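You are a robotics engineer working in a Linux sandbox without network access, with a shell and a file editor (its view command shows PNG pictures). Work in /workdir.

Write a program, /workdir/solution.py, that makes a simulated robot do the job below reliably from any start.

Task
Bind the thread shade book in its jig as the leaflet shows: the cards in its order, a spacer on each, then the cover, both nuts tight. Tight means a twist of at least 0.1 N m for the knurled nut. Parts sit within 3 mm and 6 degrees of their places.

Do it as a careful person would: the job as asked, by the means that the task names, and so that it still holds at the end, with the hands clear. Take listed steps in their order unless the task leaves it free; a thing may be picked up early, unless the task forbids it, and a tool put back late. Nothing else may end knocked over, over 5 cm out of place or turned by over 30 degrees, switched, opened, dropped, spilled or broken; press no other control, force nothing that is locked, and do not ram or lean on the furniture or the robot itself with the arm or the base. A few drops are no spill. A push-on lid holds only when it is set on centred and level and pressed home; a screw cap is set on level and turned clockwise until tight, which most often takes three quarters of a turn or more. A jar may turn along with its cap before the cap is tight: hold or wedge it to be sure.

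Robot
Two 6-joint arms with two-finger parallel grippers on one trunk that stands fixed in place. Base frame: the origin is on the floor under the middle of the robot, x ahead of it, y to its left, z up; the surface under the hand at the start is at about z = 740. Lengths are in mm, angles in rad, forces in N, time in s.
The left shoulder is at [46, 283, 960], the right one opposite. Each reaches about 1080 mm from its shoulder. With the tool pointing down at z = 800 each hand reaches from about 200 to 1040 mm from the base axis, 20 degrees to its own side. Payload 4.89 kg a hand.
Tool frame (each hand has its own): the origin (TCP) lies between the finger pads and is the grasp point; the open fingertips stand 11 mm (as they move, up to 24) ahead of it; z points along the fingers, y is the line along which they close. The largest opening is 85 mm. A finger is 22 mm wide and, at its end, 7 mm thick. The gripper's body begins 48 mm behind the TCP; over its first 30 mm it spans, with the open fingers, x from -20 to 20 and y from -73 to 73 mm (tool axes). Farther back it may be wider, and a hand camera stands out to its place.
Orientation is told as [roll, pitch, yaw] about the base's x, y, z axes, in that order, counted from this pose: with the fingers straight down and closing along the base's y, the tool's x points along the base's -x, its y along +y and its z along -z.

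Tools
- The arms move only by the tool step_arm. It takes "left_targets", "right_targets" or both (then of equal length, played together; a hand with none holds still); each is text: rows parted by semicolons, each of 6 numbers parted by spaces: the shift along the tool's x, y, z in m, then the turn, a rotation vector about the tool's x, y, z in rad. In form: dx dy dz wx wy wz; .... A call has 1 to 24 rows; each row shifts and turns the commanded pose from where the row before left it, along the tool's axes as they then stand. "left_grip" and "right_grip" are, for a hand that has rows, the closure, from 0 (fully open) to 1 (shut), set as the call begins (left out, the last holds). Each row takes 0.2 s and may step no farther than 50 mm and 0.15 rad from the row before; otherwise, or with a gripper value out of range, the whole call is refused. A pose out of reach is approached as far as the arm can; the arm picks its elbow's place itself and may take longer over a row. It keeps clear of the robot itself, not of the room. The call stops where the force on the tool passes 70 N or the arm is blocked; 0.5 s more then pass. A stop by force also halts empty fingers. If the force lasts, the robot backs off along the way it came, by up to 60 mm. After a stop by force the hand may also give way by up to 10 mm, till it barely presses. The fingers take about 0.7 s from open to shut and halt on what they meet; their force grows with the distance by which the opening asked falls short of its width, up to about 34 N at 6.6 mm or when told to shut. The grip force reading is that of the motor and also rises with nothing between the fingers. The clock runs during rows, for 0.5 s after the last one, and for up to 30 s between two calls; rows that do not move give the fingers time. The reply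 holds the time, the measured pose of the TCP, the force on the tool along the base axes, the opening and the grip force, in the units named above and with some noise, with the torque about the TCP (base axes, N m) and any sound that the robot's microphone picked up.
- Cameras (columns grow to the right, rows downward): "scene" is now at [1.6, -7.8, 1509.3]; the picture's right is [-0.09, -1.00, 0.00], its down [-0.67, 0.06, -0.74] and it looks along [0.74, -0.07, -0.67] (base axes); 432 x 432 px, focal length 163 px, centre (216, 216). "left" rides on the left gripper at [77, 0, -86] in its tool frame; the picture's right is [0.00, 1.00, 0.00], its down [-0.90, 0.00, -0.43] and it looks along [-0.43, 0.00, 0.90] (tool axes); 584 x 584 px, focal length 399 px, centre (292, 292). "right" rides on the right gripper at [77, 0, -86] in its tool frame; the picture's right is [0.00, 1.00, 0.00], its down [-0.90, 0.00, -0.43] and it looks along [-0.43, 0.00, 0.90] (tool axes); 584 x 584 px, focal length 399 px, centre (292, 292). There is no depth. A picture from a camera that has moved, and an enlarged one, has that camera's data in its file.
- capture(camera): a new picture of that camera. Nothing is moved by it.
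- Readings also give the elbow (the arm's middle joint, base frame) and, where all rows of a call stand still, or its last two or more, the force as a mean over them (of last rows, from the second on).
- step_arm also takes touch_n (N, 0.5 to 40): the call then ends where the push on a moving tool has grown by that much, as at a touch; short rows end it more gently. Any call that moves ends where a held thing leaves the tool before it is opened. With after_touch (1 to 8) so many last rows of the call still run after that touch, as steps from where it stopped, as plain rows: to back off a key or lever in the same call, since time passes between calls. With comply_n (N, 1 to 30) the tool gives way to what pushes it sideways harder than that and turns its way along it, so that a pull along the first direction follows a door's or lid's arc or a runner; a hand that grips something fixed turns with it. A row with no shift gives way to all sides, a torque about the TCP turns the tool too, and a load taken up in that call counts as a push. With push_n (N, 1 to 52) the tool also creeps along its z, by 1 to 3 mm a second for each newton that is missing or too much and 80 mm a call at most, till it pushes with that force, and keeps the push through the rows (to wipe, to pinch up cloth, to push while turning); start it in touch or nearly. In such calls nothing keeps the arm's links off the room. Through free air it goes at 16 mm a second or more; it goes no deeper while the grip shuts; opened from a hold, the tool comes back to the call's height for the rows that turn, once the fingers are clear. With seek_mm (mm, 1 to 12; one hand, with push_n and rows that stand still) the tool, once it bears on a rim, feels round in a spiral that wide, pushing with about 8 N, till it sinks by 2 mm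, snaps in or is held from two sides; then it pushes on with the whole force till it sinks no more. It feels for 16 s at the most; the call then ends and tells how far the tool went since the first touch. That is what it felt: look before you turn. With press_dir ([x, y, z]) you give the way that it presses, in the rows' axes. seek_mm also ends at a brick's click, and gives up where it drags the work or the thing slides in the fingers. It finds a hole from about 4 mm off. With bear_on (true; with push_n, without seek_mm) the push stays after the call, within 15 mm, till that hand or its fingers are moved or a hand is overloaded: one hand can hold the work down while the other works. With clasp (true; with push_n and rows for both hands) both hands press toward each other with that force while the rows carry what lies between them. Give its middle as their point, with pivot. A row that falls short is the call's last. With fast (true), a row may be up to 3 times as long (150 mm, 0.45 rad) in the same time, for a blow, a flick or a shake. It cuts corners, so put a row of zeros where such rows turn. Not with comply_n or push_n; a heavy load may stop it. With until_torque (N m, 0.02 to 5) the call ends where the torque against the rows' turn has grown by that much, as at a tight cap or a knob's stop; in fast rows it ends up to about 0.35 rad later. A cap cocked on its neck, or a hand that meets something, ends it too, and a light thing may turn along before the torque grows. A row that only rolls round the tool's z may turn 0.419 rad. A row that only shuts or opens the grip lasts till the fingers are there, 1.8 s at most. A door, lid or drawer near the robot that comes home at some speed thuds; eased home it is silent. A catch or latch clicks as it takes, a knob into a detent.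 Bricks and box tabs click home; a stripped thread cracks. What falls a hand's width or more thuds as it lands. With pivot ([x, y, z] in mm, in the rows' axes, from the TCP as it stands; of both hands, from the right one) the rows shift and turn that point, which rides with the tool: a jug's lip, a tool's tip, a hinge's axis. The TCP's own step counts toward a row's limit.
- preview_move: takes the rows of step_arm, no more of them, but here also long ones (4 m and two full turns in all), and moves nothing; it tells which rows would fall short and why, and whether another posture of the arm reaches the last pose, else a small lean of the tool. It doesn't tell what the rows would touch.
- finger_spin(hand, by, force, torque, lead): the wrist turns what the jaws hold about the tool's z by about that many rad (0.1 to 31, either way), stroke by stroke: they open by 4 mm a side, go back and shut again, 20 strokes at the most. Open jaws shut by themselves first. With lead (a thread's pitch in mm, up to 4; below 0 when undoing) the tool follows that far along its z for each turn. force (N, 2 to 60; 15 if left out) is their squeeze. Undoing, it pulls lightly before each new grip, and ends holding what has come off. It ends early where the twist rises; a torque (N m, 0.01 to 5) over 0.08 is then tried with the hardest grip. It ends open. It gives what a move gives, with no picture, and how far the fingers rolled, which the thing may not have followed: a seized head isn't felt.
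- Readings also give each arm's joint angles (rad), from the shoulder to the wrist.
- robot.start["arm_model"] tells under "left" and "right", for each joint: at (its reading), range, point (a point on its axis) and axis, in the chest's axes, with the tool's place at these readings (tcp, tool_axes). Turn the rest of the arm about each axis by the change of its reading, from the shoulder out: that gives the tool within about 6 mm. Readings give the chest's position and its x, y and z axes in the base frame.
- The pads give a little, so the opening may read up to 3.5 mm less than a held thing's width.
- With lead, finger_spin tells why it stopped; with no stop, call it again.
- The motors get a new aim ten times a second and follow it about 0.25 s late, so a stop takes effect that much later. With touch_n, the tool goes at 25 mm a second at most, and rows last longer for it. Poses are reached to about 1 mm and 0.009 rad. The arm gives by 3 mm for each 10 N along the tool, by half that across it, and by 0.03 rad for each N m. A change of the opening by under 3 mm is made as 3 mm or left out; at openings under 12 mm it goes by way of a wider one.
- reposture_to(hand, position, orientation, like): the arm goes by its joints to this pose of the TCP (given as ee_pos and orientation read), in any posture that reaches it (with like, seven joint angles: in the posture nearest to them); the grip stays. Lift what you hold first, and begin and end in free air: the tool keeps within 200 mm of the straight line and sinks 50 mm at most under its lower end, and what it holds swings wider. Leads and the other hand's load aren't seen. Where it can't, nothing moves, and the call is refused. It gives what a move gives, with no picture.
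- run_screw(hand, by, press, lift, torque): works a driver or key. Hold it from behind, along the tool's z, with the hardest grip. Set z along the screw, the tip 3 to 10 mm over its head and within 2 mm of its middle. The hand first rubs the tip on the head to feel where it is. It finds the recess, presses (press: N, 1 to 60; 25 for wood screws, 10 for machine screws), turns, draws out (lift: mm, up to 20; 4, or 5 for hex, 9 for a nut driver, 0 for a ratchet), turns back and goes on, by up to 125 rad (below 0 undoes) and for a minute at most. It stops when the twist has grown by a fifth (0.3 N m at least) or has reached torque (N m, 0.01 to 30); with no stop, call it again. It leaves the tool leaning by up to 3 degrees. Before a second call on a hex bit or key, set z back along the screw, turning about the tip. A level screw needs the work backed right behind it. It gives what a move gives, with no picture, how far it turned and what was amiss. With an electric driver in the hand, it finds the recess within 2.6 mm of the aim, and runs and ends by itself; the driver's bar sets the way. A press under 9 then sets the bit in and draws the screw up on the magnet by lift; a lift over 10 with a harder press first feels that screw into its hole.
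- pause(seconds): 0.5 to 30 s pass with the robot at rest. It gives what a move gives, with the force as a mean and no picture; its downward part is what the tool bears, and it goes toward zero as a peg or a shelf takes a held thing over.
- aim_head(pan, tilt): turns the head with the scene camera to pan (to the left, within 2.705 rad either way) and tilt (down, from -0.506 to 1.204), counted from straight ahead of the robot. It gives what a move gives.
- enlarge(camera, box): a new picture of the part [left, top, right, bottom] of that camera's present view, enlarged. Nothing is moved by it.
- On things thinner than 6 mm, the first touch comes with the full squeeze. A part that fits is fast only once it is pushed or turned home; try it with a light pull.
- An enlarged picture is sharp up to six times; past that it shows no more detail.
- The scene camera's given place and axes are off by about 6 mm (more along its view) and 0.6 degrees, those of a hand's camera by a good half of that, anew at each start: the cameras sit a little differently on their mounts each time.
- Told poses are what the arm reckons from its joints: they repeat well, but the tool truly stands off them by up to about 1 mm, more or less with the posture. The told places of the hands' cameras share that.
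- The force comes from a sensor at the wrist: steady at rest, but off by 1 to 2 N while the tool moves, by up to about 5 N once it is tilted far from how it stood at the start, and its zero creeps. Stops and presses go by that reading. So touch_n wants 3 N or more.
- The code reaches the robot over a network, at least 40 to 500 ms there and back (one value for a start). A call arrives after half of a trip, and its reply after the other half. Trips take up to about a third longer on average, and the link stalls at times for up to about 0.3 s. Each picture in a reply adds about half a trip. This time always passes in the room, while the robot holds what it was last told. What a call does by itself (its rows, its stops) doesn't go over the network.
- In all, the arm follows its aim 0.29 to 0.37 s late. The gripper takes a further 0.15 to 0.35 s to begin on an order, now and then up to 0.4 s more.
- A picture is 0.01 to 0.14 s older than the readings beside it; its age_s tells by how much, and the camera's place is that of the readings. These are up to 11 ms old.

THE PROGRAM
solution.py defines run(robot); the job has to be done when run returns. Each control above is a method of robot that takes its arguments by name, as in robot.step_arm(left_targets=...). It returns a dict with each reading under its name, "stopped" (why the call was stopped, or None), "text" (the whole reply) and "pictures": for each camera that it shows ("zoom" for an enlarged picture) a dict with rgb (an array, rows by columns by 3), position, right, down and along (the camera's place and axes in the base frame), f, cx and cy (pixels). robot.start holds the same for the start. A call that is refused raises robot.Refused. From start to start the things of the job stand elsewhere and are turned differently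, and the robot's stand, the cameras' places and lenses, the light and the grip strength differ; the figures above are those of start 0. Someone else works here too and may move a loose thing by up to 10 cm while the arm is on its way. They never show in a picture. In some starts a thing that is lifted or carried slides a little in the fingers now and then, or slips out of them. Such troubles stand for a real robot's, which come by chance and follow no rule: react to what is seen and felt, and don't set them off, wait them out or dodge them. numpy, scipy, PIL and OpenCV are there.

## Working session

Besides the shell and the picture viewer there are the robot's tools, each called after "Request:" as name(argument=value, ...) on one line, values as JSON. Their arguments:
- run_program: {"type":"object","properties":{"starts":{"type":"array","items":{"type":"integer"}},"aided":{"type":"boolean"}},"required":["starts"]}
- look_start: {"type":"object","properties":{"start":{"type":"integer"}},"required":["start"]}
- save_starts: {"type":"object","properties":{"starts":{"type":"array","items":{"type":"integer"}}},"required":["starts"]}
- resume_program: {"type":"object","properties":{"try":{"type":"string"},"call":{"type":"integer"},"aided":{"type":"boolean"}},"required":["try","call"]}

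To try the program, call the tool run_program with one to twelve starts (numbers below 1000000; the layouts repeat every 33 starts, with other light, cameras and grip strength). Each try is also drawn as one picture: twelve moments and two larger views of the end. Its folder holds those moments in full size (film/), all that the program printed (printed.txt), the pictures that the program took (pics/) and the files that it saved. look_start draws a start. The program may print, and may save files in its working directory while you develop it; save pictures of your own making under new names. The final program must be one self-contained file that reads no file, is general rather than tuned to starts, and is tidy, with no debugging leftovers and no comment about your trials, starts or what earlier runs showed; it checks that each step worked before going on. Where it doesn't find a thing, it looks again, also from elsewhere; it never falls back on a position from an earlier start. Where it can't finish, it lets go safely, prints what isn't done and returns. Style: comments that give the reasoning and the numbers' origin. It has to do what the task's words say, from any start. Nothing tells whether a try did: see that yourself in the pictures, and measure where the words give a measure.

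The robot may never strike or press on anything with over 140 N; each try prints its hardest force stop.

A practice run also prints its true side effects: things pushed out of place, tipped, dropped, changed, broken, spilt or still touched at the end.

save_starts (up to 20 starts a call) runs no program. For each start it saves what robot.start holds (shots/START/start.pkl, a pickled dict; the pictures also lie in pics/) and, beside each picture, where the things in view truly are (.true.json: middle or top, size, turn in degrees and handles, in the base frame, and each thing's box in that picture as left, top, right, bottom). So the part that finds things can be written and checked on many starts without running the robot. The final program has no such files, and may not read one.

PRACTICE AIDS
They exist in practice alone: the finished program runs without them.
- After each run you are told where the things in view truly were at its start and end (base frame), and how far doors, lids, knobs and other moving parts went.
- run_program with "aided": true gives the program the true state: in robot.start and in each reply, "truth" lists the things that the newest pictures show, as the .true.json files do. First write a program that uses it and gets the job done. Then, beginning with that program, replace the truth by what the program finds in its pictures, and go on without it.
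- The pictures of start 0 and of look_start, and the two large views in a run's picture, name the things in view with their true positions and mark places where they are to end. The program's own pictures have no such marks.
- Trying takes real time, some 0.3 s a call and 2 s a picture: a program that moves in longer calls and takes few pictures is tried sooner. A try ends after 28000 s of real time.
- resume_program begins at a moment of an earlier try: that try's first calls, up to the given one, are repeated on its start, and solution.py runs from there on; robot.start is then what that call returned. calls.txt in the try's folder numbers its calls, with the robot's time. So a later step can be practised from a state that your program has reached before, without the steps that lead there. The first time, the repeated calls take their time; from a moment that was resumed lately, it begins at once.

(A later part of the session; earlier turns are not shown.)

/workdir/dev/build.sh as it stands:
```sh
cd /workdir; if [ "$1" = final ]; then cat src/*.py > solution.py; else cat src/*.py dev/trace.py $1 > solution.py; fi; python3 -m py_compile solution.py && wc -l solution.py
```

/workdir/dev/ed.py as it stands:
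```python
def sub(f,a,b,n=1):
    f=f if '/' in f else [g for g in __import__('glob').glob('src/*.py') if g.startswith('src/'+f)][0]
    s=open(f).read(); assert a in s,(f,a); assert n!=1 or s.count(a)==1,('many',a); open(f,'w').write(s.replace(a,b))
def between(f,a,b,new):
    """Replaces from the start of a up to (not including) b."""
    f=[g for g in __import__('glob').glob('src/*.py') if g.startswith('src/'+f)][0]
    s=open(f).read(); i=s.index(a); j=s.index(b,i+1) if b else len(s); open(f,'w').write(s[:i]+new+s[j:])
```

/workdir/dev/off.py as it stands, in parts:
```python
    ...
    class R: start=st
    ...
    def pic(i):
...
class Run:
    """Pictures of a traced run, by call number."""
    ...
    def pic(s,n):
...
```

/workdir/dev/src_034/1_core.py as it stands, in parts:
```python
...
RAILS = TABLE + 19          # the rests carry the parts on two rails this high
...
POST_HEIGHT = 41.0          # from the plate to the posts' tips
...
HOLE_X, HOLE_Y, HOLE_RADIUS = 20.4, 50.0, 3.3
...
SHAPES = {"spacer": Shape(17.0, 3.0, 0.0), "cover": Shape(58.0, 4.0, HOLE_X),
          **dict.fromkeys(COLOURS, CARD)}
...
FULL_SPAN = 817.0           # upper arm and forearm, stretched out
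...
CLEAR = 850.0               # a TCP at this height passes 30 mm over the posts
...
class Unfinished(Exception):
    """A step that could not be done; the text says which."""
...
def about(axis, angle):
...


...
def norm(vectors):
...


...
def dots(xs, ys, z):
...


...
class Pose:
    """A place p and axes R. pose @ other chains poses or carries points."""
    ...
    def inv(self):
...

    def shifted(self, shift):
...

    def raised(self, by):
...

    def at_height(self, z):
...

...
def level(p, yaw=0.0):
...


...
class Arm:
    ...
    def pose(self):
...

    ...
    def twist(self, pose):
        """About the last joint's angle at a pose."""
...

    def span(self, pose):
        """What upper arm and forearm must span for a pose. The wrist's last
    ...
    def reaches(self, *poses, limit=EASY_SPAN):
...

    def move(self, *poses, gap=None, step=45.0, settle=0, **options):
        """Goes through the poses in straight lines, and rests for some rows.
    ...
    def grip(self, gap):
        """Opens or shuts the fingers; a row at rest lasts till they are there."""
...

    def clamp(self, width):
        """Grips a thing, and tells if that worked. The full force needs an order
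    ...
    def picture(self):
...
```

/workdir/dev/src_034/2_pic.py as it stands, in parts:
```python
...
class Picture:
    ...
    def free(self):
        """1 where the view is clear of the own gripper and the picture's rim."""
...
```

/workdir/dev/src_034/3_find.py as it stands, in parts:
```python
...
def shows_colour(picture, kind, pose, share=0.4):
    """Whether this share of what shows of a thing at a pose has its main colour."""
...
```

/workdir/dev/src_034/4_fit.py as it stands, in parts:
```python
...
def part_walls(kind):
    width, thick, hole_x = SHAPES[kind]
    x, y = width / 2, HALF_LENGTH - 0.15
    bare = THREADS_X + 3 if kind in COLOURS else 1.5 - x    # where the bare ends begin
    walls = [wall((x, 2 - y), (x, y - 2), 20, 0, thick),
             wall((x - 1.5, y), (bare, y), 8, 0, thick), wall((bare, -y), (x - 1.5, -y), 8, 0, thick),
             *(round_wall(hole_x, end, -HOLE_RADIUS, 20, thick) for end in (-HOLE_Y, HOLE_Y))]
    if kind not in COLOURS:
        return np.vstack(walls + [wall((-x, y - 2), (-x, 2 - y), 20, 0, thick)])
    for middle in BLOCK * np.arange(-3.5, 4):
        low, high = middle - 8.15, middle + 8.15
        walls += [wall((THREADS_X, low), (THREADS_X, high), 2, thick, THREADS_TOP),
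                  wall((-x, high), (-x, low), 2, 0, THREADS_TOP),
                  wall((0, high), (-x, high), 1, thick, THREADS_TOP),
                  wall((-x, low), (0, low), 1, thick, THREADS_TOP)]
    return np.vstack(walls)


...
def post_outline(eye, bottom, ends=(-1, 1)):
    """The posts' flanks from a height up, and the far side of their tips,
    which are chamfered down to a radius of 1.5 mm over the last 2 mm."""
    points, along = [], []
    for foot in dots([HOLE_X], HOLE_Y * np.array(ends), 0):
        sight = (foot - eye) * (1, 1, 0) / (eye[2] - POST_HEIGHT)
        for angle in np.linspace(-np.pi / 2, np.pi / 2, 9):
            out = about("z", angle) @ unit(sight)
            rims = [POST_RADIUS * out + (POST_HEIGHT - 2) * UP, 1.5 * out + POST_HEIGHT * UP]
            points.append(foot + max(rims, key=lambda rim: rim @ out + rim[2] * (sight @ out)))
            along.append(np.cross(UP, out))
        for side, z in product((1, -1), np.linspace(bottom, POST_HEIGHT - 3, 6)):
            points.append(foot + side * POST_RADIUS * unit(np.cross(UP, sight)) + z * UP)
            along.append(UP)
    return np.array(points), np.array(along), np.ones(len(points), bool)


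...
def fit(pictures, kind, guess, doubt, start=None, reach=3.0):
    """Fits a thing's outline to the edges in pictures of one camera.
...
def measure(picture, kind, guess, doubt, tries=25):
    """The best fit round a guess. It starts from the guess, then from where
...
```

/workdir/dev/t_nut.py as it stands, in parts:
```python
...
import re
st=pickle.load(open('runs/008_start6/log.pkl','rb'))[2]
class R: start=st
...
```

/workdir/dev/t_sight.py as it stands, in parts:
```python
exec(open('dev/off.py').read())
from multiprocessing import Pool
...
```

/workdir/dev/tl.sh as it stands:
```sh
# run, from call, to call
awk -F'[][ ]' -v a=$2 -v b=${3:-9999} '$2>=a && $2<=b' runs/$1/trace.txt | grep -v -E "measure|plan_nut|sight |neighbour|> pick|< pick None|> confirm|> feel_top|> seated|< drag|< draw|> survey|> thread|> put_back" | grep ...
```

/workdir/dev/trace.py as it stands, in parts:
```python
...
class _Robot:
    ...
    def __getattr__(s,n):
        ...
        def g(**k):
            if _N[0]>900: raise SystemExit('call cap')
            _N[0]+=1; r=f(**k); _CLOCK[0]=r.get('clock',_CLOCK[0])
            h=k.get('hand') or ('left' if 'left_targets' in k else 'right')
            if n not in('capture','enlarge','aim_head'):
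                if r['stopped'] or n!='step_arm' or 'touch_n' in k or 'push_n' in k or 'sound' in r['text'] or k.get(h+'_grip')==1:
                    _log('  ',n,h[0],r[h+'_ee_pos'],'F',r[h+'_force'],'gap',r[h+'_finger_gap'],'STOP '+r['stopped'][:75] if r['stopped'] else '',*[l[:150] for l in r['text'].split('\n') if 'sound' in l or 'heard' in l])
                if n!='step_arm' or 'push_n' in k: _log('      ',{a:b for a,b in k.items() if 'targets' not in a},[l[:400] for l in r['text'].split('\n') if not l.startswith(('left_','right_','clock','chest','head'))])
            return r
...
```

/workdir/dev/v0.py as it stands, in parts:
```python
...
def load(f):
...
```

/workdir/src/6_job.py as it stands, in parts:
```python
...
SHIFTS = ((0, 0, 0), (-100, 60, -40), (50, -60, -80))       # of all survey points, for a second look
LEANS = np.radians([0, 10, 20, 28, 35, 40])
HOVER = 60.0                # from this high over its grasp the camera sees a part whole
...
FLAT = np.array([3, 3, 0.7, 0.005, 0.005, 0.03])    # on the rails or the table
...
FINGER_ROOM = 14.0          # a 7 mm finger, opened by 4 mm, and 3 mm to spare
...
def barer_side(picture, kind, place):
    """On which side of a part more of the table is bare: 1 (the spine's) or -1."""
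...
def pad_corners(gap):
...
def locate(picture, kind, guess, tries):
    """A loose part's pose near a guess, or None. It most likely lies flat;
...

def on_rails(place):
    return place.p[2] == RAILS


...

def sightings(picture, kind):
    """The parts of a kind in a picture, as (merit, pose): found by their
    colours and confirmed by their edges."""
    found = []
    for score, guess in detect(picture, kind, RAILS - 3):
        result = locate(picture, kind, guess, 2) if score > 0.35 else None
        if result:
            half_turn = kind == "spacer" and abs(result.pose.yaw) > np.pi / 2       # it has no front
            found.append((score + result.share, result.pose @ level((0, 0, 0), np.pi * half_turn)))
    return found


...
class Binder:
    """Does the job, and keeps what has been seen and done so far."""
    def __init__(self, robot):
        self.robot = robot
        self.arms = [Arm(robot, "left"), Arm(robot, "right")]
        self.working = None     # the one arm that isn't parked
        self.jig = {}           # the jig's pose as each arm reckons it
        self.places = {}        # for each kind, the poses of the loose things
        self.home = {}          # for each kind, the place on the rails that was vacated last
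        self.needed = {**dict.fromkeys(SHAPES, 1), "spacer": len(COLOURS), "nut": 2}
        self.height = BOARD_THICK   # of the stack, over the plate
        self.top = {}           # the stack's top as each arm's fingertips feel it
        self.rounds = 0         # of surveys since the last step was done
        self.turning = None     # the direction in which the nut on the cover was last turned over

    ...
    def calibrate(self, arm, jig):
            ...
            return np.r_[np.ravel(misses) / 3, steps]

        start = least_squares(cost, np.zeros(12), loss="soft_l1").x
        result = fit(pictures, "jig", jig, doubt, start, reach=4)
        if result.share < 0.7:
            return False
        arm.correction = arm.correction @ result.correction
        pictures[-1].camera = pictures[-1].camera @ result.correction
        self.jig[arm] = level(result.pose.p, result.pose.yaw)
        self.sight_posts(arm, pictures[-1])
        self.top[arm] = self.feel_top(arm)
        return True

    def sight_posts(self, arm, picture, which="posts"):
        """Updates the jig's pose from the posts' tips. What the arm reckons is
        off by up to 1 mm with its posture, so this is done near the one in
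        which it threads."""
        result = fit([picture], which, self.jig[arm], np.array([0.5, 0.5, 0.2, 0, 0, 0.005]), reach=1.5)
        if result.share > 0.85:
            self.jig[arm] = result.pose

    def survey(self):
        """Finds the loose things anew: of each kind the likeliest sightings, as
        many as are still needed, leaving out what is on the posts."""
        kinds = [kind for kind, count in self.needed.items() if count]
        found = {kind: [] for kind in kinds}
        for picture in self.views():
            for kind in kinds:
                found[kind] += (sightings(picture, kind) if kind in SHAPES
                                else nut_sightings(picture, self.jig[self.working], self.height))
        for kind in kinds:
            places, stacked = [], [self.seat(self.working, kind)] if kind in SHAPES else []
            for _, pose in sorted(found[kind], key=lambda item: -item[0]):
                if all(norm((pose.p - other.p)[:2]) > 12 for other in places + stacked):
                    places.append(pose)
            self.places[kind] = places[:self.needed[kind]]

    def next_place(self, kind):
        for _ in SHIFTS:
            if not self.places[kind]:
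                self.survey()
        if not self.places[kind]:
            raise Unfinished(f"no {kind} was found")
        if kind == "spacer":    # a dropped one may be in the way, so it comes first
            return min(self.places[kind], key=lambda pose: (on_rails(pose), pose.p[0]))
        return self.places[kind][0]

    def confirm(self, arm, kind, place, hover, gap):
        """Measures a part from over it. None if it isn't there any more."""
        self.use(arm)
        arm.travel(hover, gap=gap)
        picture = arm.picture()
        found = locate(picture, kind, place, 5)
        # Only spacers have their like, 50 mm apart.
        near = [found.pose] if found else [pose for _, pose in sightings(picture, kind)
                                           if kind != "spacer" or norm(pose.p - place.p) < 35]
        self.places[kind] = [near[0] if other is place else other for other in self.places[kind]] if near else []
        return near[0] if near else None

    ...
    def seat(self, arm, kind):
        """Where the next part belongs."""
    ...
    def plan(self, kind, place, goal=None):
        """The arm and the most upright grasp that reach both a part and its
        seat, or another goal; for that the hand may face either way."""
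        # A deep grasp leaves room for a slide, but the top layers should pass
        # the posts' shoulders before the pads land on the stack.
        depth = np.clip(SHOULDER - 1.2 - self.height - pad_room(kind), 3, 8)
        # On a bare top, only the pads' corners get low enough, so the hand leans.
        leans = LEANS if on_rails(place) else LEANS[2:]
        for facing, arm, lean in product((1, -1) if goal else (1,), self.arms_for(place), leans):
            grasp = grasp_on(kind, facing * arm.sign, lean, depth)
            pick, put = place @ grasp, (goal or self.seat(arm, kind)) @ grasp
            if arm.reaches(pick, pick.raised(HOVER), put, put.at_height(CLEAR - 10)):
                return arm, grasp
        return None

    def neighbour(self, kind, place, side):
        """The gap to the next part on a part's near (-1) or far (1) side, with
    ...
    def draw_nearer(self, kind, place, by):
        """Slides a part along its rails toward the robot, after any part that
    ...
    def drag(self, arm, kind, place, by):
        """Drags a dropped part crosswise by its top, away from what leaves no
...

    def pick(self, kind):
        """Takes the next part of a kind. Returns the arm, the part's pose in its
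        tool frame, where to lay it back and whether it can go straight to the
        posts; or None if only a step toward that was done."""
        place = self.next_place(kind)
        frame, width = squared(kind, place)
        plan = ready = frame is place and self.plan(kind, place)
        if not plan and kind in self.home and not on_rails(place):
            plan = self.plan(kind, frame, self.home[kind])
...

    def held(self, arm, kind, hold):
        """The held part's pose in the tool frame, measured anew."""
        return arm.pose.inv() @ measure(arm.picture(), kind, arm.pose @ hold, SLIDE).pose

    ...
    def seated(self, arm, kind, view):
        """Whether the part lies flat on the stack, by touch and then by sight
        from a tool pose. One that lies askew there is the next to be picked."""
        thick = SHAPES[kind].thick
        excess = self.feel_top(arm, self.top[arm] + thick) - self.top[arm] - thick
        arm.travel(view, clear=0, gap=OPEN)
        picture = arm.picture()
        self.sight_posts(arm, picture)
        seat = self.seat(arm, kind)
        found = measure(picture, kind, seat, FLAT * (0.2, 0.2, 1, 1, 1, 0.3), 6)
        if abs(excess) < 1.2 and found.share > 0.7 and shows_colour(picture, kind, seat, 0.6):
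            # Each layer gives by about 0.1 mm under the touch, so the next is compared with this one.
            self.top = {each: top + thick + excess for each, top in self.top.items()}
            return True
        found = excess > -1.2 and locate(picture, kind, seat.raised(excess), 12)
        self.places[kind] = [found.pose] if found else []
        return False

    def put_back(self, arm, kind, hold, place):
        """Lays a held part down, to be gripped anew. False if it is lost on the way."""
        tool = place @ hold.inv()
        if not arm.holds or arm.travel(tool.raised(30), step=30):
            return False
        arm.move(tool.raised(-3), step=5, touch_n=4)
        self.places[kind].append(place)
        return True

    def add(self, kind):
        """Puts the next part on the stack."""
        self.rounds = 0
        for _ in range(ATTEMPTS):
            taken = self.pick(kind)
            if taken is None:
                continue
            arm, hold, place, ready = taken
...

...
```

```bash
cd /workdir; cp -r src dev/src_036; cat > /tmp/e.py <<'E'
exec(open('dev/ed.py').read())
# (a)
sub('4','''    which are chamfered down to a radius of 1.5 mm over the last 2 mm."""''','''    which are chamfered down to a radius of 1.5 mm over the last 2 mm. A post
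    seen from straight above is left out: its two rims are easily mixed up."""''')
sub('4','''        for angle in np.linspace(-np.pi / 2, np.pi / 2, 9):
            out =''','''        if norm(sight) < 0.14 and len(ends) > 1:
            continue
        for angle in np.linspace(-np.pi / 2, np.pi / 2, 9):
            out =''')
sub('6','''        which it threads."""
        result = fit([picture], which, self.jig[arm], np.array([0.5, 0.5, 0.2, 0, 0, 0.005]), reach=1.5)
''','''        which it threads. The turn starts from the calibrated one each time, so
        that errors don't pile up."""
        guess = level(self.jig[arm].p, self.jig_yaw[arm])
        result = fit([picture], which, guess, np.array([0.5, 0.5, 0.2, 0, 0, 0.005]), reach=1.5)
''')
sub('6','''        self.jig[arm] = level(result.pose.p, result.pose.yaw)
''','''        self.jig[arm], self.jig_yaw[arm] = level(result.pose.p, result.pose.yaw), result.pose.yaw
''')
sub('6','''        self.places = {}        # for each kind, the poses of the loose things
        self.home = {}          # for each kind, the place on the rails that was vacated last
''','''        self.jig_yaw = {}       # its turn as each arm's calibration gave it
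        self.places = {}        # for each kind, the poses of the loose things
        self.first = {}         # for each kind, the first place at which it was seen
        self.home = {}          # for each kind, the place on the rails that was vacated last
''')
sub('6','''        self.turning = None     #''','''        self.misses = 0         # of grasps at the present part
        self.turning = None     #''')
# (b), (e)
between('6',"        found = measure(picture, kind, seat, FLAT * (0.2, 0.2, 1, 1, 1, 0.3), 6)","    def put_back",'''        found = measure(picture, kind, seat, FLAT * (0.2, 0.2, 1, 1, 1, 0.3), 6)
        # A hole that has missed its post lies at least both radii, nearly 6 mm, from it.
        holes = dots([hole_x], (-HOLE_Y, HOLE_Y), 0)
        threaded = found.share > 0.7 and norm((found.pose @ holes - seat @ holes)[:, :2]).max() < 4
        if abs(excess) < 1.2 and threaded and shows_colour(picture, kind, seat, 0.6):
            # Each layer gives by about 0.1 mm under the touch, so the next is compared with this one.
            self.top = {each: top + thick + excess for each, top in self.top.items()}
            return True
        # It may lie level, or lean from its fore edge's place up to the posts' tips.
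        slope = np.arctan2(POST_HEIGHT - self.height, width / 2 + hole_x)
        leaning = seat @ Pose((-width / 2, 0, 0), about("y", -slope)) @ Pose((width / 2, 0, 0))
        found = excess > -1.2 and (locate(picture, kind, seat.raised(excess), 12) or locate(picture, kind, leaning, 12))
        self.places[kind] = [found.pose] if found else []
        return False

''')
sub('6','''        thick = SHAPES[kind].thick
        excess =''','''        width, thick, hole_x = SHAPES[kind]
        excess =''')
# (c)
between('6',"def on_rails(place):","def sightings",'''def roll_of(place):
    """By how much a part lies rolled about its length."""
    return np.arctan2(place.R[2, 0], place.R[2, 2])


def grip_frame(kind, place, upright):
    """The frame in which to grip a part, and its width there. Where it lies
    rolled, the hand rolls with it, or stays upright and reaches for its low edge."""
    width, thick, _ = SHAPES[kind]
    roll = roll_of(place)
    if abs(roll) < 0.1 or not upright:
        return place, width
    rise = abs(np.sin(roll))
    return (place @ Pose(R=about("y", roll))).raised(-rise * width / 2), width * np.cos(roll) + thick * rise


def short_of(frame, grasp, by=HOVER):
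    """The tool's pose some way before a grasp, which it nears square to the frame."""
    return frame @ grasp.raised(by)


''')
sub('6','''            self.places[kind] = places[:self.needed[kind]]

    def next_place(self, kind):
        for _ in SHIFTS:
            if not self.places[kind]:
                self.survey()
''','''            self.places[kind] = places[:self.needed[kind]]
            if places:
                self.first.setdefault(kind, level(places[0].p, places[0].yaw).at_height(RAILS))

    def on_rails(self, kind, place):
        """Whether a part lies in its row. A dropped one may lie just as high on something else."""
        offset = self.first[kind].inv() @ place
        return place.p[2] == RAILS and abs(offset.p[1]) < 25 and abs(offset.yaw) < 0.25

    def next_place(self, kind):
        for _ in SHIFTS:
            missing = len(self.places[kind]) < self.needed[kind] and self.rounds < len(SHIFTS)
            if missing or not self.places[kind]:
                self.survey()
''')
sub('6',"key=lambda pose: (on_rails(pose), pose.p[0]))","key=lambda pose: (self.on_rails(kind, pose), pose.p[0]))")
sub('6',"leans = LEANS if on_rails(place) else LEANS[2:]","leans = LEANS if self.on_rails(kind, place) else LEANS[2:]")
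sub('6','''            pick, put = place @ grasp, (goal or self.seat(arm, kind)) @ grasp
            if arm.reaches(pick, pick.raised(HOVER), put, put.at_height(CLEAR - 10)):''','''            put = (goal or self.seat(arm, kind)) @ grasp
            if arm.reaches(place @ grasp, short_of(place, grasp), put, put.at_height(CLEAR - 10)):''')
between('6',"    def pick(self, kind):","    def held(self",'''    def bring_in_reach(self, kind, place):
        """For a part that no grasp reaches: draws it nearer, or has it looked for again."""
        by = next((by for by in range(5, 160, 5) if self.plan(kind, place @ Pose((4 - by, 0, 0)))), None)
        if by and self.on_rails(kind, place):
            self.draw_nearer(kind, place, by)
        elif self.rounds < 2 * len(SHIFTS):
            self.places[kind] = []
        else:
            raise Unfinished(f"the {kind} part is out of reach")

    def pick(self, kind):
        """Takes the next part of a kind. Returns the arm, the part's pose in its
        tool frame, where to lay it back and whether it can go straight to the
        posts; or None if only a step toward that was done."""
        place = self.next_place(kind)
        home = self.home.get(kind, self.first[kind])
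        # Upright fingers get lower beside a rolled part, but a steep one slips
        # out of them. After a miss, the other way is tried.
        preferred = (abs(roll_of(place)) < 0.45) == (self.misses % 2 == 0)
        for upright in (preferred, not preferred):
            frame, width = grip_frame(kind, place, upright)
            ready = frame is place and self.plan(kind, place)
            plan = ready or (not self.on_rails(kind, place) and self.plan(kind, frame, home))
            if plan:
                break
        else:
            return self.bring_in_reach(kind, place)
        arm, grasp = plan
        seen = self.confirm(arm, kind, place, short_of(frame, grasp), width + 8)
        if seen is None:
            return None
        on_rails = self.on_rails(kind, seen)
        near, far = (self.neighbour(kind, seen, side)[0] for side in (-1, 1))
        aside = np.clip((far - near) / 2, -FINGER_ROOM, FINGER_ROOM)    # toward the wider gap
        if on_rails and min(near, far) < FINGER_ROOM - 4 and abs(aside) > 3:
            return self.drag(arm, kind, seen, aside)
        frame, across = grip_frame(kind, seen, upright)
        as_planned = abs(across - width) < 3 and (frame is seen or not ready)
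        if not (as_planned and arm.reaches(frame @ grasp, limit=FULL_SPAN - 7)):
            return None
        # Only over the rails is the way down known to be free.
        arm.move(short_of(frame, grasp, 16 if on_rails else HOVER))
        # On a bare top the fingers touch down early. They stay in touch, or they would ride up on the part.
        arm.move(frame @ grasp, step=5, touch_n=5)
        pad_bottoms = (frame.inv() @ arm.pose @ pad_corners(width))[:, 2].reshape(2, 2).min(0)
        blocked = pad_bottoms.max() > SHAPES[kind].thick - 0.7 + (SHAPES[kind].width - across)
        if not blocked:
            if arm.clamp(across):
                self.places[kind].remove(seen)
                if on_rails:
                    home = self.home[kind] = seen
                hold = arm.pose.inv() @ frame
                # The fingers centre it.
                return arm, hold.shifted((0, -hold.p[1], 0)), home, bool(ready)
            if arm.gap > across - 7:    # fingers that met nothing may stand on the part, and would drag it
                arm.grip(max(arm.gap, across) + 8)
        arm.move(arm.aim.shifted(HOVER * frame.R[:, 2]), step=15)
        self.misses += 1
        if on_rails:
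            if min(near, far) < FINGER_ROOM + 4:    # the gaps are known only to about 4 mm
                self.drag(arm, kind, seen, aside)
            self.places[kind] = []      # what was in the way may also be a part that has moved
        elif blocked and (abs(roll_of(seen)) < 0.1 or self.misses % 2 == 0):
            self.drag(arm, kind, seen, 25 * barer_side(arm.picture(), kind, seen))
        return None

''')
sub('6','''        """Puts the next part on the stack."""
        self.rounds = 0
''','''        """Puts the next part on the stack."""
        self.rounds = self.misses = 0
''')
E
python3 /tmp/e.py; grep -n "on_rails\|squared" src/*.py; awk 'length>120' src/*.py
```

```text
src/6_job.py:397:    def on_rails(self, kind, place):
src/6_job.py:410:            return min(self.places[kind], key=lambda pose: (self.on_rails(kind, pose), pose.p[0]))
src/6_job.py:442:        leans = LEANS if self.on_rails(kind, place) else LEANS[2:]
src/6_job.py:495:        if by and self.on_rails(kind, place):
src/6_job.py:514:            plan = ready or (not self.on_rails(kind, place) and self.plan(kind, frame, home))
src/6_job.py:523:        on_rails = self.on_rails(kind, seen)
src/6_job.py:526:        if on_rails and min(near, far) < FINGER_ROOM - 4 and abs(aside) > 3:
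src/6_job.py:533:        arm.move(short_of(frame, grasp, 16 if on_rails else HOVER))
src/6_job.py:541:                if on_rails:
src/6_job.py:550:        if on_rails:
```

```bash
cd /workdir; cat > /tmp/e.py <<'E'
exec(open('dev/ed.py').read())
sub('6','''            return self.bring_in_reach(kind, place)
''','''            self.bring_in_reach(kind, place)
            return None
''')
sub('6','''            return self.drag(arm, kind, seen, aside)
''','''            self.drag(arm, kind, seen, aside)
            return None
''')
sub('6','''                if on_rails:
                    home = self.home[kind] = seen
                hold = arm.pose.inv() @ frame
                # The fingers centre it.
                return arm, hold.shifted((0, -hold.p[1], 0)), home, bool(ready)
''','''                if on_rails:
                    home = self.home[kind] = seen
                back = home if arm.reaches(home @ grasp, limit=FULL_SPAN - 7) else seen
                hold = arm.pose.inv() @ frame
                # The fingers centre it.
                return arm, hold.shifted((0, -hold.p[1], 0)), back, bool(ready)
''')
between('6','''        if kind == "spacer":    # a dropped one''',"    def confirm",'''        # A dropped spacer may be in the way, as may a nut on the jig; those come first.
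        if kind == "spacer":
            return min(self.places[kind], key=lambda pose: (self.on_rails(kind, pose), pose.p[0]))
        middle = self.jig[self.working] @ (0, 0, self.height)
        return min(self.places[kind], key=lambda pose: min(norm(pose.p - middle), 100))

''')
E
python3 /tmp/e.py; cat > /tmp/v.py <<'E'
exec(open('dev/off.py').read())
st=pickle.load(open('runs/008_start6/log.pkl','rb'))[2]
class R0: start=st
for run,n,J in (('036_start2031',172,(811,30,749)),('036_start2025',132,(811,80,749))):
    p=Run(run).pic(n); seat=level(J).raised(9); slope=np.arctan2(32,49.4)
    leaning = seat @ Pose((-29, 0, 0), about("y", -slope)) @ Pose((29, 0, 0))
    f=locate(p,'yellow',leaning,12); print(leaning.p,f and (f.pose.p,roll_of(f.pose),f.share))
    B=Binder(R0); B.jig={a:level(J) for a in B.arms}; B.height=9; B.first['yellow']=level((950,330,759))
    a,g=B.plan('yellow',f.pose); t=f.pose@g; print(a.side,t.p,t.R[:,2],a.span(t),a.twist(t),short_of(f.pose,g).p)
E
python3 /tmp/v.py; sed -n '/^def _wrap/,/^_measure/p' dev/trace.py | cut -c1-260 | tail -3
```

```text
[806.34  30.   773.77] (array([808.34,  28.69, 774.48]), np.float64(0.610041354521945), np.float64(0.98))
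right [800.19  11.69 786.31] [ 0.53  0.35 -0.77] 613.6634305873697 -1.8879825679425533 [765.82  11.05 835.48]
[806.34  80.   773.77] (array([806.59,  80.36, 774.49]), np.float64(0.6105829039117899), np.float64(0.9883720930232558))
left [798.57  97.26 786.53] [ 0.53 -0.35 -0.77] 563.058638955586 1.7135763592108955 [764.17  97.56 835.68]
    setattr(cls,name,g)
for _n in [n for n,f in vars(Binder).items() if callable(f) and n not in('__init__','use','views','leaflet_views','seat','arms_for','plan','next_place','bind','tip','tool_at_tip','held','sight_posts')]: _wrap(Binder,_n)
_measure=measure
```

```bash
cd /workdir; sed -i "s/'held','sight_posts')\]/'held','sight_posts','on_rails','neighbour')]/; s/_N\[0\]>900/_N[0]>750/" dev/trace.py; sh dev/build.sh dev/x_drop.py; python3 -c "import ast;ast.parse(open('solution.py').read())"; python3 -m pyflakes solution.py 2>/dev/null | head
```

```text
1773 solution.py
```

Request:
run_program(starts=[2018,2020,2022,2023,2025,2026,2029,2031,2033,2035])

```text
start 2018: the program ran to its end; ended at 1376 s after 509 calls; force stops 0; side effects: none; picture: runs/037_start2018/film.png
truly, at the start (base frame, mm): red shade card middle [865.0, -99.0, 761.0], turned -80.0 degrees; spine spacer middle [714.0, -322.0, 760.0], turned -78.0 degrees; yellow shade card middle [952.0, 352.0, 761.0], turned -80.0 degrees; spine spacer middle [763.0, -312.0, 760.0], turned -78.0 degrees; green shade card middle [772.0, -115.0, 761.0], turned -80.0 degrees; spine spacer middle [811.0, -301.0, 760.0], turned -78.0 degrees; blue shade card middle [765.0, 318.0, 761.0], turned -80.0 degrees; spine spacer middle [860.0, -290.0, 760.0], turned -78.0 degrees; purple shade card middle [959.0, -83.0, 761.0], turned -80.0 degrees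; spine spacer middle [909.0, -279.0, 760.0], turned -78.0 degrees; stitched cover middle [858.0, 335.0, 761.0], turned -80.0 degrees; knurled nut middle [792.0, 190.0, 746.0], turned 156.0 degrees; back board middle [811.0, 80.0, 770.0], turned -90.0 degrees; spacer rest middle [811.0, -301.0, 749.0], turned -78.0 degrees; left card rest middle [858.0, 335.0, 749.0], turned -80.0 degrees
truly, at the end (base frame, mm): red shade card middle [810.0, 79.0, 755.0], turned -91.0 degrees; spine spacer middle [707.0, -92.0, 759.0], turned -80.0 degrees; yellow shade card middle [810.0, 79.0, 760.0], turned -91.0 degrees; green shade card middle [713.0, -122.0, 755.0], turned -80.0 degrees; spine spacer middle [814.0, 69.0, 764.0], turned -91.0 degrees; blue shade card middle [765.0, 318.0, 761.0], turned -80.0 degrees; spine spacer middle [832.0, 79.0, 761.0], turned -91.0 degrees; purple shade card middle [959.0, -83.0, 761.0], turned -80.0 degrees; spine spacer middle [909.0, -279.0, 760.0], turned -78.0 degrees; stitched cover middle [858.0, 335.0, 761.0], turned -80.0 degrees; knurled nut middle [792.0, 190.0, 746.0], turned 156.0 degrees; knurled nut middle [769.0, 458.0, 746.0], turned -102.0 degrees; spacer rest middle [811.0, -301.0, 749.0], turned -78.0 degrees; left card rest middle [858.0, 335.0, 749.0], turned -80.0 degrees
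Not done: no green was found.

start 2020: the program ran to its end; ended at 1346 s after 612 calls; force stops 0; side effects: none; picture: runs/037_start2020/film.png
truly, at the start (base frame, mm): red shade card middle [908.0, -220.0, 761.0], turned -91.0 degrees; spine spacer middle [858.0, -479.0, 760.0], turned -61.0 degrees; yellow shade card middle [918.0, 171.0, 761.0], turned -87.0 degrees; spine spacer middle [902.0, -454.0, 760.0], turned -61.0 degrees; green shade card middle [813.0, -219.0, 761.0], turned -91.0 degrees; spine spacer middle [946.0, -430.0, 760.0], turned -61.0 degrees; blue shade card middle [728.0, 161.0, 761.0], turned -87.0 degrees; spine spacer middle [990.0, -406.0, 760.0], turned -61.0 degrees; purple shade card middle [1003.0, -221.0, 761.0], turned -91.0 degrees; spine spacer middle [1034.0, -382.0, 760.0], turned -61.0 degrees; stitched cover middle [823.0, 166.0, 761.0], turned -87.0 degrees; knurled nut middle [756.0, 310.0, 746.0], turned -58.0 degrees; left card rest middle [823.0, 166.0, 749.0], turned -87.0 degrees; back board middle [811.0, -20.0, 770.0], turned -90.0 degrees
truly, at the end (base frame, mm): red shade card middle [812.0, -21.0, 755.0], turned -90.0 degrees; yellow shade card middle [811.0, -20.0, 760.0], turned -90.0 degrees; green shade card middle [812.0, -21.0, 765.0], turned -90.0 degrees; purple shade card middle [812.0, -21.0, 774.0], turned -90.0 degrees; spine spacer middle [832.0, -21.0, 776.0], turned -90.0 degrees; stitched cover middle [812.0, -21.0, 779.0], turned -90.0 degrees; spacer rest middle [946.0, -430.0, 749.0], turned -61.0 degrees
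Not done: (nuts skipped).

start 2022: the program ran to its end; ended at 806 s after 440 calls; force stops 0; side effects: none; picture: runs/037_start2022/film.png
truly, at the start (base frame, mm): red shade card middle [866.0, -94.0, 761.0], turned -83.0 degrees; spine spacer middle [704.0, -415.0, 760.0], turned -60.0 degrees; yellow shade card middle [864.0, 316.0, 761.0], turned -91.0 degrees; spine spacer middle [748.0, -390.0, 760.0], turned -60.0 degrees; green shade card middle [772.0, -105.0, 761.0], turned -83.0 degrees; spine spacer middle [791.0, -364.0, 760.0], turned -60.0 degrees; blue shade card middle [674.0, 320.0, 761.0], turned -91.0 degrees; spine spacer middle [834.0, -339.0, 760.0], turned -60.0 degrees; purple shade card middle [960.0, -83.0, 761.0], turned -83.0 degrees; spine spacer middle [877.0, -314.0, 760.0], turned -60.0 degrees; stitched cover middle [769.0, 318.0, 761.0], turned -91.0 degrees; knurled nut middle [676.0, 168.0, 746.0], turned -72.0 degrees; spacer rest middle [791.0, -364.0, 749.0], turned -60.0 degrees; left card rest middle [769.0, 318.0, 749.0], turned -91.0 degrees; back board middle [811.0, 80.0, 770.0], turned -90.0 degrees; right card rest middle [866.0, -94.0, 749.0], turned -83.0 degrees
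truly, at the end (base frame, mm): purple shade card middle [811.0, 79.0, 774.0], turned -90.0 degrees; stitched cover middle [811.0, 80.0, 779.0], turned -90.0 degrees; knurled nut middle [676.0, 168.0, 746.0], turned -72.0 degrees; spacer rest middle [791.0, -365.0, 749.0], turned -60.0 degrees; left card rest middle [769.0, 318.0, 749.0], turned -91.0 degrees
Not done: (nuts skipped).

start 2023: the program ran to its end; ended at 696 s after 391 calls; force stops 0; side effects: none; picture: runs/037_start2023/film.png
truly, at the start (base frame, mm): red shade card middle [766.0, -175.0, 761.0], turned -83.0 degrees; spine spacer middle [681.0, -371.0, 760.0], turned -109.0 degrees; yellow shade card middle [871.0, 216.0, 761.0], turned -95.0 degrees; spine spacer middle [728.0, -387.0, 760.0], turned -109.0 degrees; green shade card middle [671.0, -187.0, 761.0], turned -83.0 degrees; spine spacer middle [775.0, -403.0, 760.0], turned -109.0 degrees; blue shade card middle [682.0, 231.0, 761.0], turned -95.0 degrees; spine spacer middle [823.0, -419.0, 760.0], turned -109.0 degrees; purple shade card middle [860.0, -164.0, 761.0], turned -83.0 degrees; spine spacer middle [870.0, -435.0, 760.0], turned -109.0 degrees; stitched cover middle [776.0, 223.0, 761.0], turned -95.0 degrees; knurled nut middle [756.0, 357.0, 746.0], turned -27.0 degrees; knurled nut middle [872.0, 413.0, 746.0], turned -128.0 degrees; left card rest middle [776.0, 223.0, 749.0], turned -95.0 degrees; right card rest middle [766.0, -175.0, 749.0], turned -83.0 degrees; spacer rest middle [775.0, -403.0, 749.0], turned -109.0 degrees
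truly, at the end (base frame, mm): yellow shade card middle [811.0, 30.0, 760.0], turned -90.0 degrees; blue shade card middle [811.0, 29.0, 770.0], turned -90.0 degrees; purple shade card middle [811.0, 30.0, 774.0], turned -90.0 degrees; spine spacer middle [831.0, 29.0, 776.0], turned -90.0 degrees; stitched cover middle [810.0, 30.0, 779.0], turned -90.0 degrees; spacer rest middle [775.0, -403.0, 749.0], turned -109.0 degrees; left card rest middle [776.0, 223.0, 749.0], turned -95.0 degrees; right card rest middle [766.0, -175.0, 749.0], turned -83.0 degrees
Not done: (nuts skipped).

start 2025: the program ran to its end; ended at 936 s after 495 calls; force stops 0; side effects: none; picture: runs/037_start2025/film.png
truly, at the start (base frame, mm): red shade card middle [771.0, -93.0, 761.0], turned -94.0 degrees; spine spacer middle [647.0, -366.0, 760.0], turned -84.0 degrees; yellow shade card middle [949.0, 332.0, 761.0], turned -91.0 degrees; spine spacer middle [697.0, -361.0, 760.0], turned -84.0 degrees; green shade card middle [676.0, -86.0, 761.0], turned -94.0 degrees; spine spacer middle [747.0, -356.0, 760.0], turned -84.0 degrees; blue shade card middle [759.0, 336.0, 761.0], turned -91.0 degrees; spine spacer middle [796.0, -351.0, 760.0], turned -84.0 degrees; purple shade card middle [865.0, -99.0, 761.0], turned -94.0 degrees; spine spacer middle [846.0, -346.0, 760.0], turned -84.0 degrees; stitched cover middle [854.0, 334.0, 761.0], turned -91.0 degrees; knurled nut middle [778.0, 474.0, 746.0], turned 92.0 degrees; knurled nut middle [686.0, 173.0, 746.0], turned 155.0 degrees; spacer rest middle [747.0, -356.0, 749.0], turned -84.0 degrees; back board middle [811.0, 80.0, 770.0], turned -90.0 degrees; right card rest middle [771.0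, -93.0, 749.0], turned -94.0 degrees
truly, at the end (base frame, mm): yellow shade card middle [811.0, 79.0, 760.0], turned -90.0 degrees; purple shade card middle [811.0, 79.0, 774.0], turned -90.0 degrees; stitched cover middle [811.0, 79.0, 779.0], turned -90.0 degrees; knurled nut middle [686.0, 173.0, 746.0], turned 155.0 degrees; spacer rest middle [747.0, -356.0, 749.0], turned -84.0 degrees; left card rest middle [854.0, 334.0, 749.0], turned -91.0 degrees
Not done: (nuts skipped).

start 2026: the program ran to its end; ended at 777 s after 381 calls; force stops 0; side effects: none; picture: runs/037_start2026/film.png
truly, at the start (base frame, mm): red shade card middle [827.0, -40.0, 761.0], turned -94.0 degrees; spine spacer middle [728.0, -238.0, 760.0], turned -115.0 degrees; yellow shade card middle [859.0, 409.0, 761.0], turned -79.0 degrees; spine spacer middle [774.0, -259.0, 760.0], turned -115.0 degrees; green shade card middle [733.0, -34.0, 761.0], turned -94.0 degrees; spine spacer middle [819.0, -280.0, 760.0], turned -115.0 degrees; blue shade card middle [673.0, 372.0, 761.0], turned -79.0 degrees; spine spacer middle [865.0, -300.0, 760.0], turned -115.0 degrees; purple shade card middle [922.0, -46.0, 761.0], turned -94.0 degrees; spine spacer middle [910.0, -321.0, 760.0], turned -115.0 degrees; stitched cover middle [766.0, 390.0, 761.0], turned -79.0 degrees; knurled nut middle [678.0, 195.0, 746.0], turned 160.0 degrees; knurled nut middle [941.0, 538.0, 746.0], turned 94.0 degrees; left card rest middle [766.0, 390.0, 749.0], turned -79.0 degrees; spacer rest middle [819.0, -280.0, 749.0], turned -115.0 degrees; right card rest middle [827.0, -40.0, 749.0], turned -94.0 degrees
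truly, at the end (base frame, mm): yellow shade card middle [811.0, 129.0, 760.0], turned -90.0 degrees; purple shade card middle [810.0, 129.0, 774.0], turned -91.0 degrees; spine spacer middle [831.0, 129.0, 776.0], turned -90.0 degrees; stitched cover middle [811.0, 130.0, 779.0], turned -90.0 degrees; knurled nut middle [678.0, 195.0, 746.0], turned 160.0 degrees; left card rest middle [766.0, 390.0, 749.0], turned -79.0 degrees; spacer rest middle [819.0, -280.0, 749.0], turned -115.0 degrees
Not done: (nuts skipped).

start 2029: the program ran to its end; ended at 876 s after 407 calls; force stops 0; side effects: none; picture: runs/037_start2029/film.png
truly, at the start (base frame, mm): red shade card middle [857.0, -107.0, 761.0], turned -91.0 degrees; spine spacer middle [685.0, -405.0, 760.0], turned -63.0 degrees; yellow shade card middle [875.0, 336.0, 761.0], turned -90.0 degrees; spine spacer middle [730.0, -382.0, 760.0], turned -63.0 degrees; green shade card middle [762.0, -105.0, 761.0], turned -91.0 degrees; spine spacer middle [774.0, -360.0, 760.0], turned -63.0 degrees; blue shade card middle [685.0, 338.0, 761.0], turned -90.0 degrees; spine spacer middle [819.0, -337.0, 760.0], turned -63.0 degrees; purple shade card middle [952.0, -108.0, 761.0], turned -91.0 degrees; spine spacer middle [864.0, -314.0, 760.0], turned -63.0 degrees; stitched cover middle [780.0, 337.0, 761.0], turned -90.0 degrees; knurled nut middle [705.0, 166.0, 746.0], turned -170.0 degrees; knurled nut middle [984.0, 205.0, 746.0], turned 23.0 degrees; spacer rest middle [774.0, -360.0, 749.0], turned -63.0 degrees; left card rest middle [780.0, 337.0, 749.0], turned -90.0 degrees; back board middle [811.0, 80.0, 770.0], turned -90.0 degrees
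truly, at the end (base frame, mm): purple shade card middle [811.0, 79.0, 774.0], turned -90.0 degrees; spine spacer middle [831.0, 80.0, 776.0], turned -90.0 degrees; stitched cover middle [811.0, 81.0, 779.0], turned -91.0 degrees; knurled nut middle [984.0, 205.0, 746.0], turned 23.0 degrees; spacer rest middle [774.0, -360.0, 749.0], turned -63.0 degrees; left card rest middle [780.0, 337.0, 749.0], turned -90.0 degrees
Not done: (nuts skipped).

start 2031: the program ran to its end; ended at 60 s after 28 calls; force stops 0; side effects: none; picture: runs/037_start2031/film.png
truly, at the start (base frame, mm): red shade card middle [822.0, -168.0, 761.0], turned -84.0 degrees; spine spacer middle [652.0, -401.0, 760.0], turned -79.0 degrees; yellow shade card middle [883.0, 257.0, 761.0], turned -80.0 degrees; spine spacer middle [702.0, -392.0, 760.0], turned -79.0 degrees; green shade card middle [728.0, -179.0, 761.0], turned -84.0 degrees; spine spacer middle [751.0, -383.0, 760.0], turned -79.0 degrees; blue shade card middle [696.0, 223.0, 761.0], turned -80.0 degrees; spine spacer middle [800.0, -373.0, 760.0], turned -79.0 degrees; purple shade card middle [916.0, -158.0, 761.0], turned -84.0 degrees; spine spacer middle [849.0, -364.0, 760.0], turned -79.0 degrees; stitched cover middle [789.0, 240.0, 761.0], turned -80.0 degrees; knurled nut middle [824.0, 367.0, 746.0], turned 55.0 degrees; knurled nut middle [965.0, 310.0, 746.0], turned 84.0 degrees; spacer rest middle [751.0, -383.0, 749.0], turned -79.0 degrees; right card rest middle [822.0, -168.0, 749.0], turned -84.0 degrees; left card rest middle [789.0, 240.0, 749.0], turned -80.0 degrees
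truly, at the end (base frame, mm): red shade card middle [822.0, -168.0, 761.0], turned -84.0 degrees; spine spacer middle [652.0, -401.0, 760.0], turned -79.0 degrees; yellow shade card middle [883.0, 257.0, 761.0], turned -80.0 degrees; spine spacer middle [702.0, -392.0, 760.0], turned -79.0 degrees; green shade card middle [728.0, -179.0, 761.0], turned -84.0 degrees; spine spacer middle [751.0, -383.0, 760.0], turned -79.0 degrees; blue shade card middle [696.0, 223.0, 761.0], turned -80.0 degrees; spine spacer middle [800.0, -373.0, 760.0], turned -79.0 degrees; purple shade card middle [916.0, -158.0, 761.0], turned -84.0 degrees; spine spacer middle [849.0, -364.0, 760.0], turned -79.0 degrees; stitched cover middle [789.0, 240.0, 761.0], turned -80.0 degrees; spacer rest middle [751.0, -383.0, 749.0], turned -79.0 degrees; left card rest middle [789.0, 240.0, 749.0], turned -80.0 degrees
Not done: the left camera could not be calibrated on the jig.

start 2033: the program ran to its end; ended at 611 s after 348 calls; force stops 0; side effects: none; picture: runs/037_start2033/film.png
truly, at the start (base frame, mm): red shade card middle [844.0, -46.0, 761.0], turned -81.0 degrees; spine spacer middle [727.0, -274.0, 760.0], turned -114.0 degrees; yellow shade card middle [898.0, 361.0, 761.0], turned -94.0 degrees; spine spacer middle [773.0, -294.0, 760.0], turned -114.0 degrees; green shade card middle [750.0, -60.0, 761.0], turned -81.0 degrees; spine spacer middle [818.0, -315.0, 760.0], turned -114.0 degrees; blue shade card middle [708.0, 375.0, 761.0], turned -94.0 degrees; spine spacer middle [864.0, -335.0, 760.0], turned -114.0 degrees; purple shade card middle [938.0, -32.0, 761.0], turned -81.0 degrees; spine spacer middle [910.0, -356.0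, 760.0], turned -114.0 degrees; stitched cover middle [803.0, 368.0, 761.0], turned -94.0 degrees; knurled nut middle [984.0, 448.0, 746.0], turned -68.0 degrees; knurled nut middle [814.0, 252.0, 746.0], turned -88.0 degrees; back board middle [811.0, 130.0, 770.0], turned -90.0 degrees; left card rest middle [803.0, 368.0, 749.0], turned -94.0 degrees; spacer rest middle [818.0, -315.0, 749.0], turned -114.0 degrees
truly, at the end (base frame, mm): yellow shade card middle [811.0, 130.0, 760.0], turned -89.0 degrees; purple shade card middle [811.0, 130.0, 774.0], turned -89.0 degrees; spine spacer middle [831.0, 129.0, 776.0], turned -90.0 degrees; stitched cover middle [811.0, 130.0, 779.0], turned -90.0 degrees; knurled nut middle [814.0, 252.0, 746.0], turned -88.0 degrees; left card rest middle [803.0, 368.0, 749.0], turned -94.0 degrees; spacer rest middle [818.0, -315.0, 749.0], turned -114.0 degrees
Not done: (nuts skipped).

start 2035: the program ran to its end; ended at 1186 s after 611 calls; force stops 0; side effects: none; picture: runs/037_start2035/film.png
truly, at the start (base frame, mm): red shade card middle [802.0, -192.0, 761.0], turned -93.0 degrees; spine spacer middle [789.0, -370.0, 760.0], turned -97.0 degrees; yellow shade card middle [941.0, 169.0, 761.0], turned -103.0 degrees; spine spacer middle [838.0, -376.0, 760.0], turned -97.0 degrees; green shade card middle [707.0, -186.0, 761.0], turned -93.0 degrees; spine spacer middle [888.0, -381.0, 760.0], turned -97.0 degrees; blue shade card middle [756.0, 212.0, 761.0], turned -103.0 degrees; spine spacer middle [938.0, -387.0, 760.0], turned -97.0 degrees; purple shade card middle [896.0, -198.0, 761.0], turned -93.0 degrees; spine spacer middle [987.0, -393.0, 760.0], turned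 -97.0 degrees; stitched cover middle [849.0, 190.0, 761.0], turned -103.0 degrees; knurled nut middle [827.0, 314.0, 746.0], turned 0.0 degrees; knurled nut middle [633.0, 355.0, 746.0], turned 40.0 degrees; left card rest middle [849.0, 190.0, 749.0], turned -103.0 degrees; right card rest middle [802.0, -192.0, 749.0], turned -93.0 degrees
truly, at the end (base frame, mm): yellow shade card middle [811.0, -20.0, 760.0], turned -90.0 degrees; purple shade card middle [811.0, -20.0, 774.0], turned -90.0 degrees; stitched cover middle [811.0, -20.0, 779.0], turned -91.0 degrees; spacer rest middle [888.0, -381.0, 749.0], turned -97.0 degrees; right card rest middle [802.0, -192.0, 749.0], turned -94.0 degrees
Not done: (nuts skipped).
```

```bash
cd /workdir; ls; ls runs | tail -15; cat runs/037_start2031/printed.txt | tail -30; sh dev/tl.sh 037_start2031 0 40 200
```

```text
__pycache__
dev
pics
runs
shots
solution.py
src
start0
tab.py
036_start2026
036_start2029
036_start2030
036_start2031
036_start2032
037_start2018
037_start2020
037_start2022
037_start2023
037_start2025
037_start2026
037_start2029
037_start2031
037_start2033
037_start2035
Not done: the left camera could not be calibrated on the jig.
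[2 8] > read_leaflet
[6 9] < read_leaflet (red,yellow,green,blue,purple)
[6 9] > find_jig
[8 13] < find_jig <814.3,31.0,749.0 y-3.140 t0.00>
[8 13] > calibrate L <814.3,31.0,749.0 y-3.140 t0.00>
[17 35] < calibrate False {} [0. 0. 0.]
[17 35] > calibrate L <814.3,31.0,749.0 y-3.140 t0.00>
[25 50] < calibrate False {} [0. 0. 0.]
[28 60] end
```

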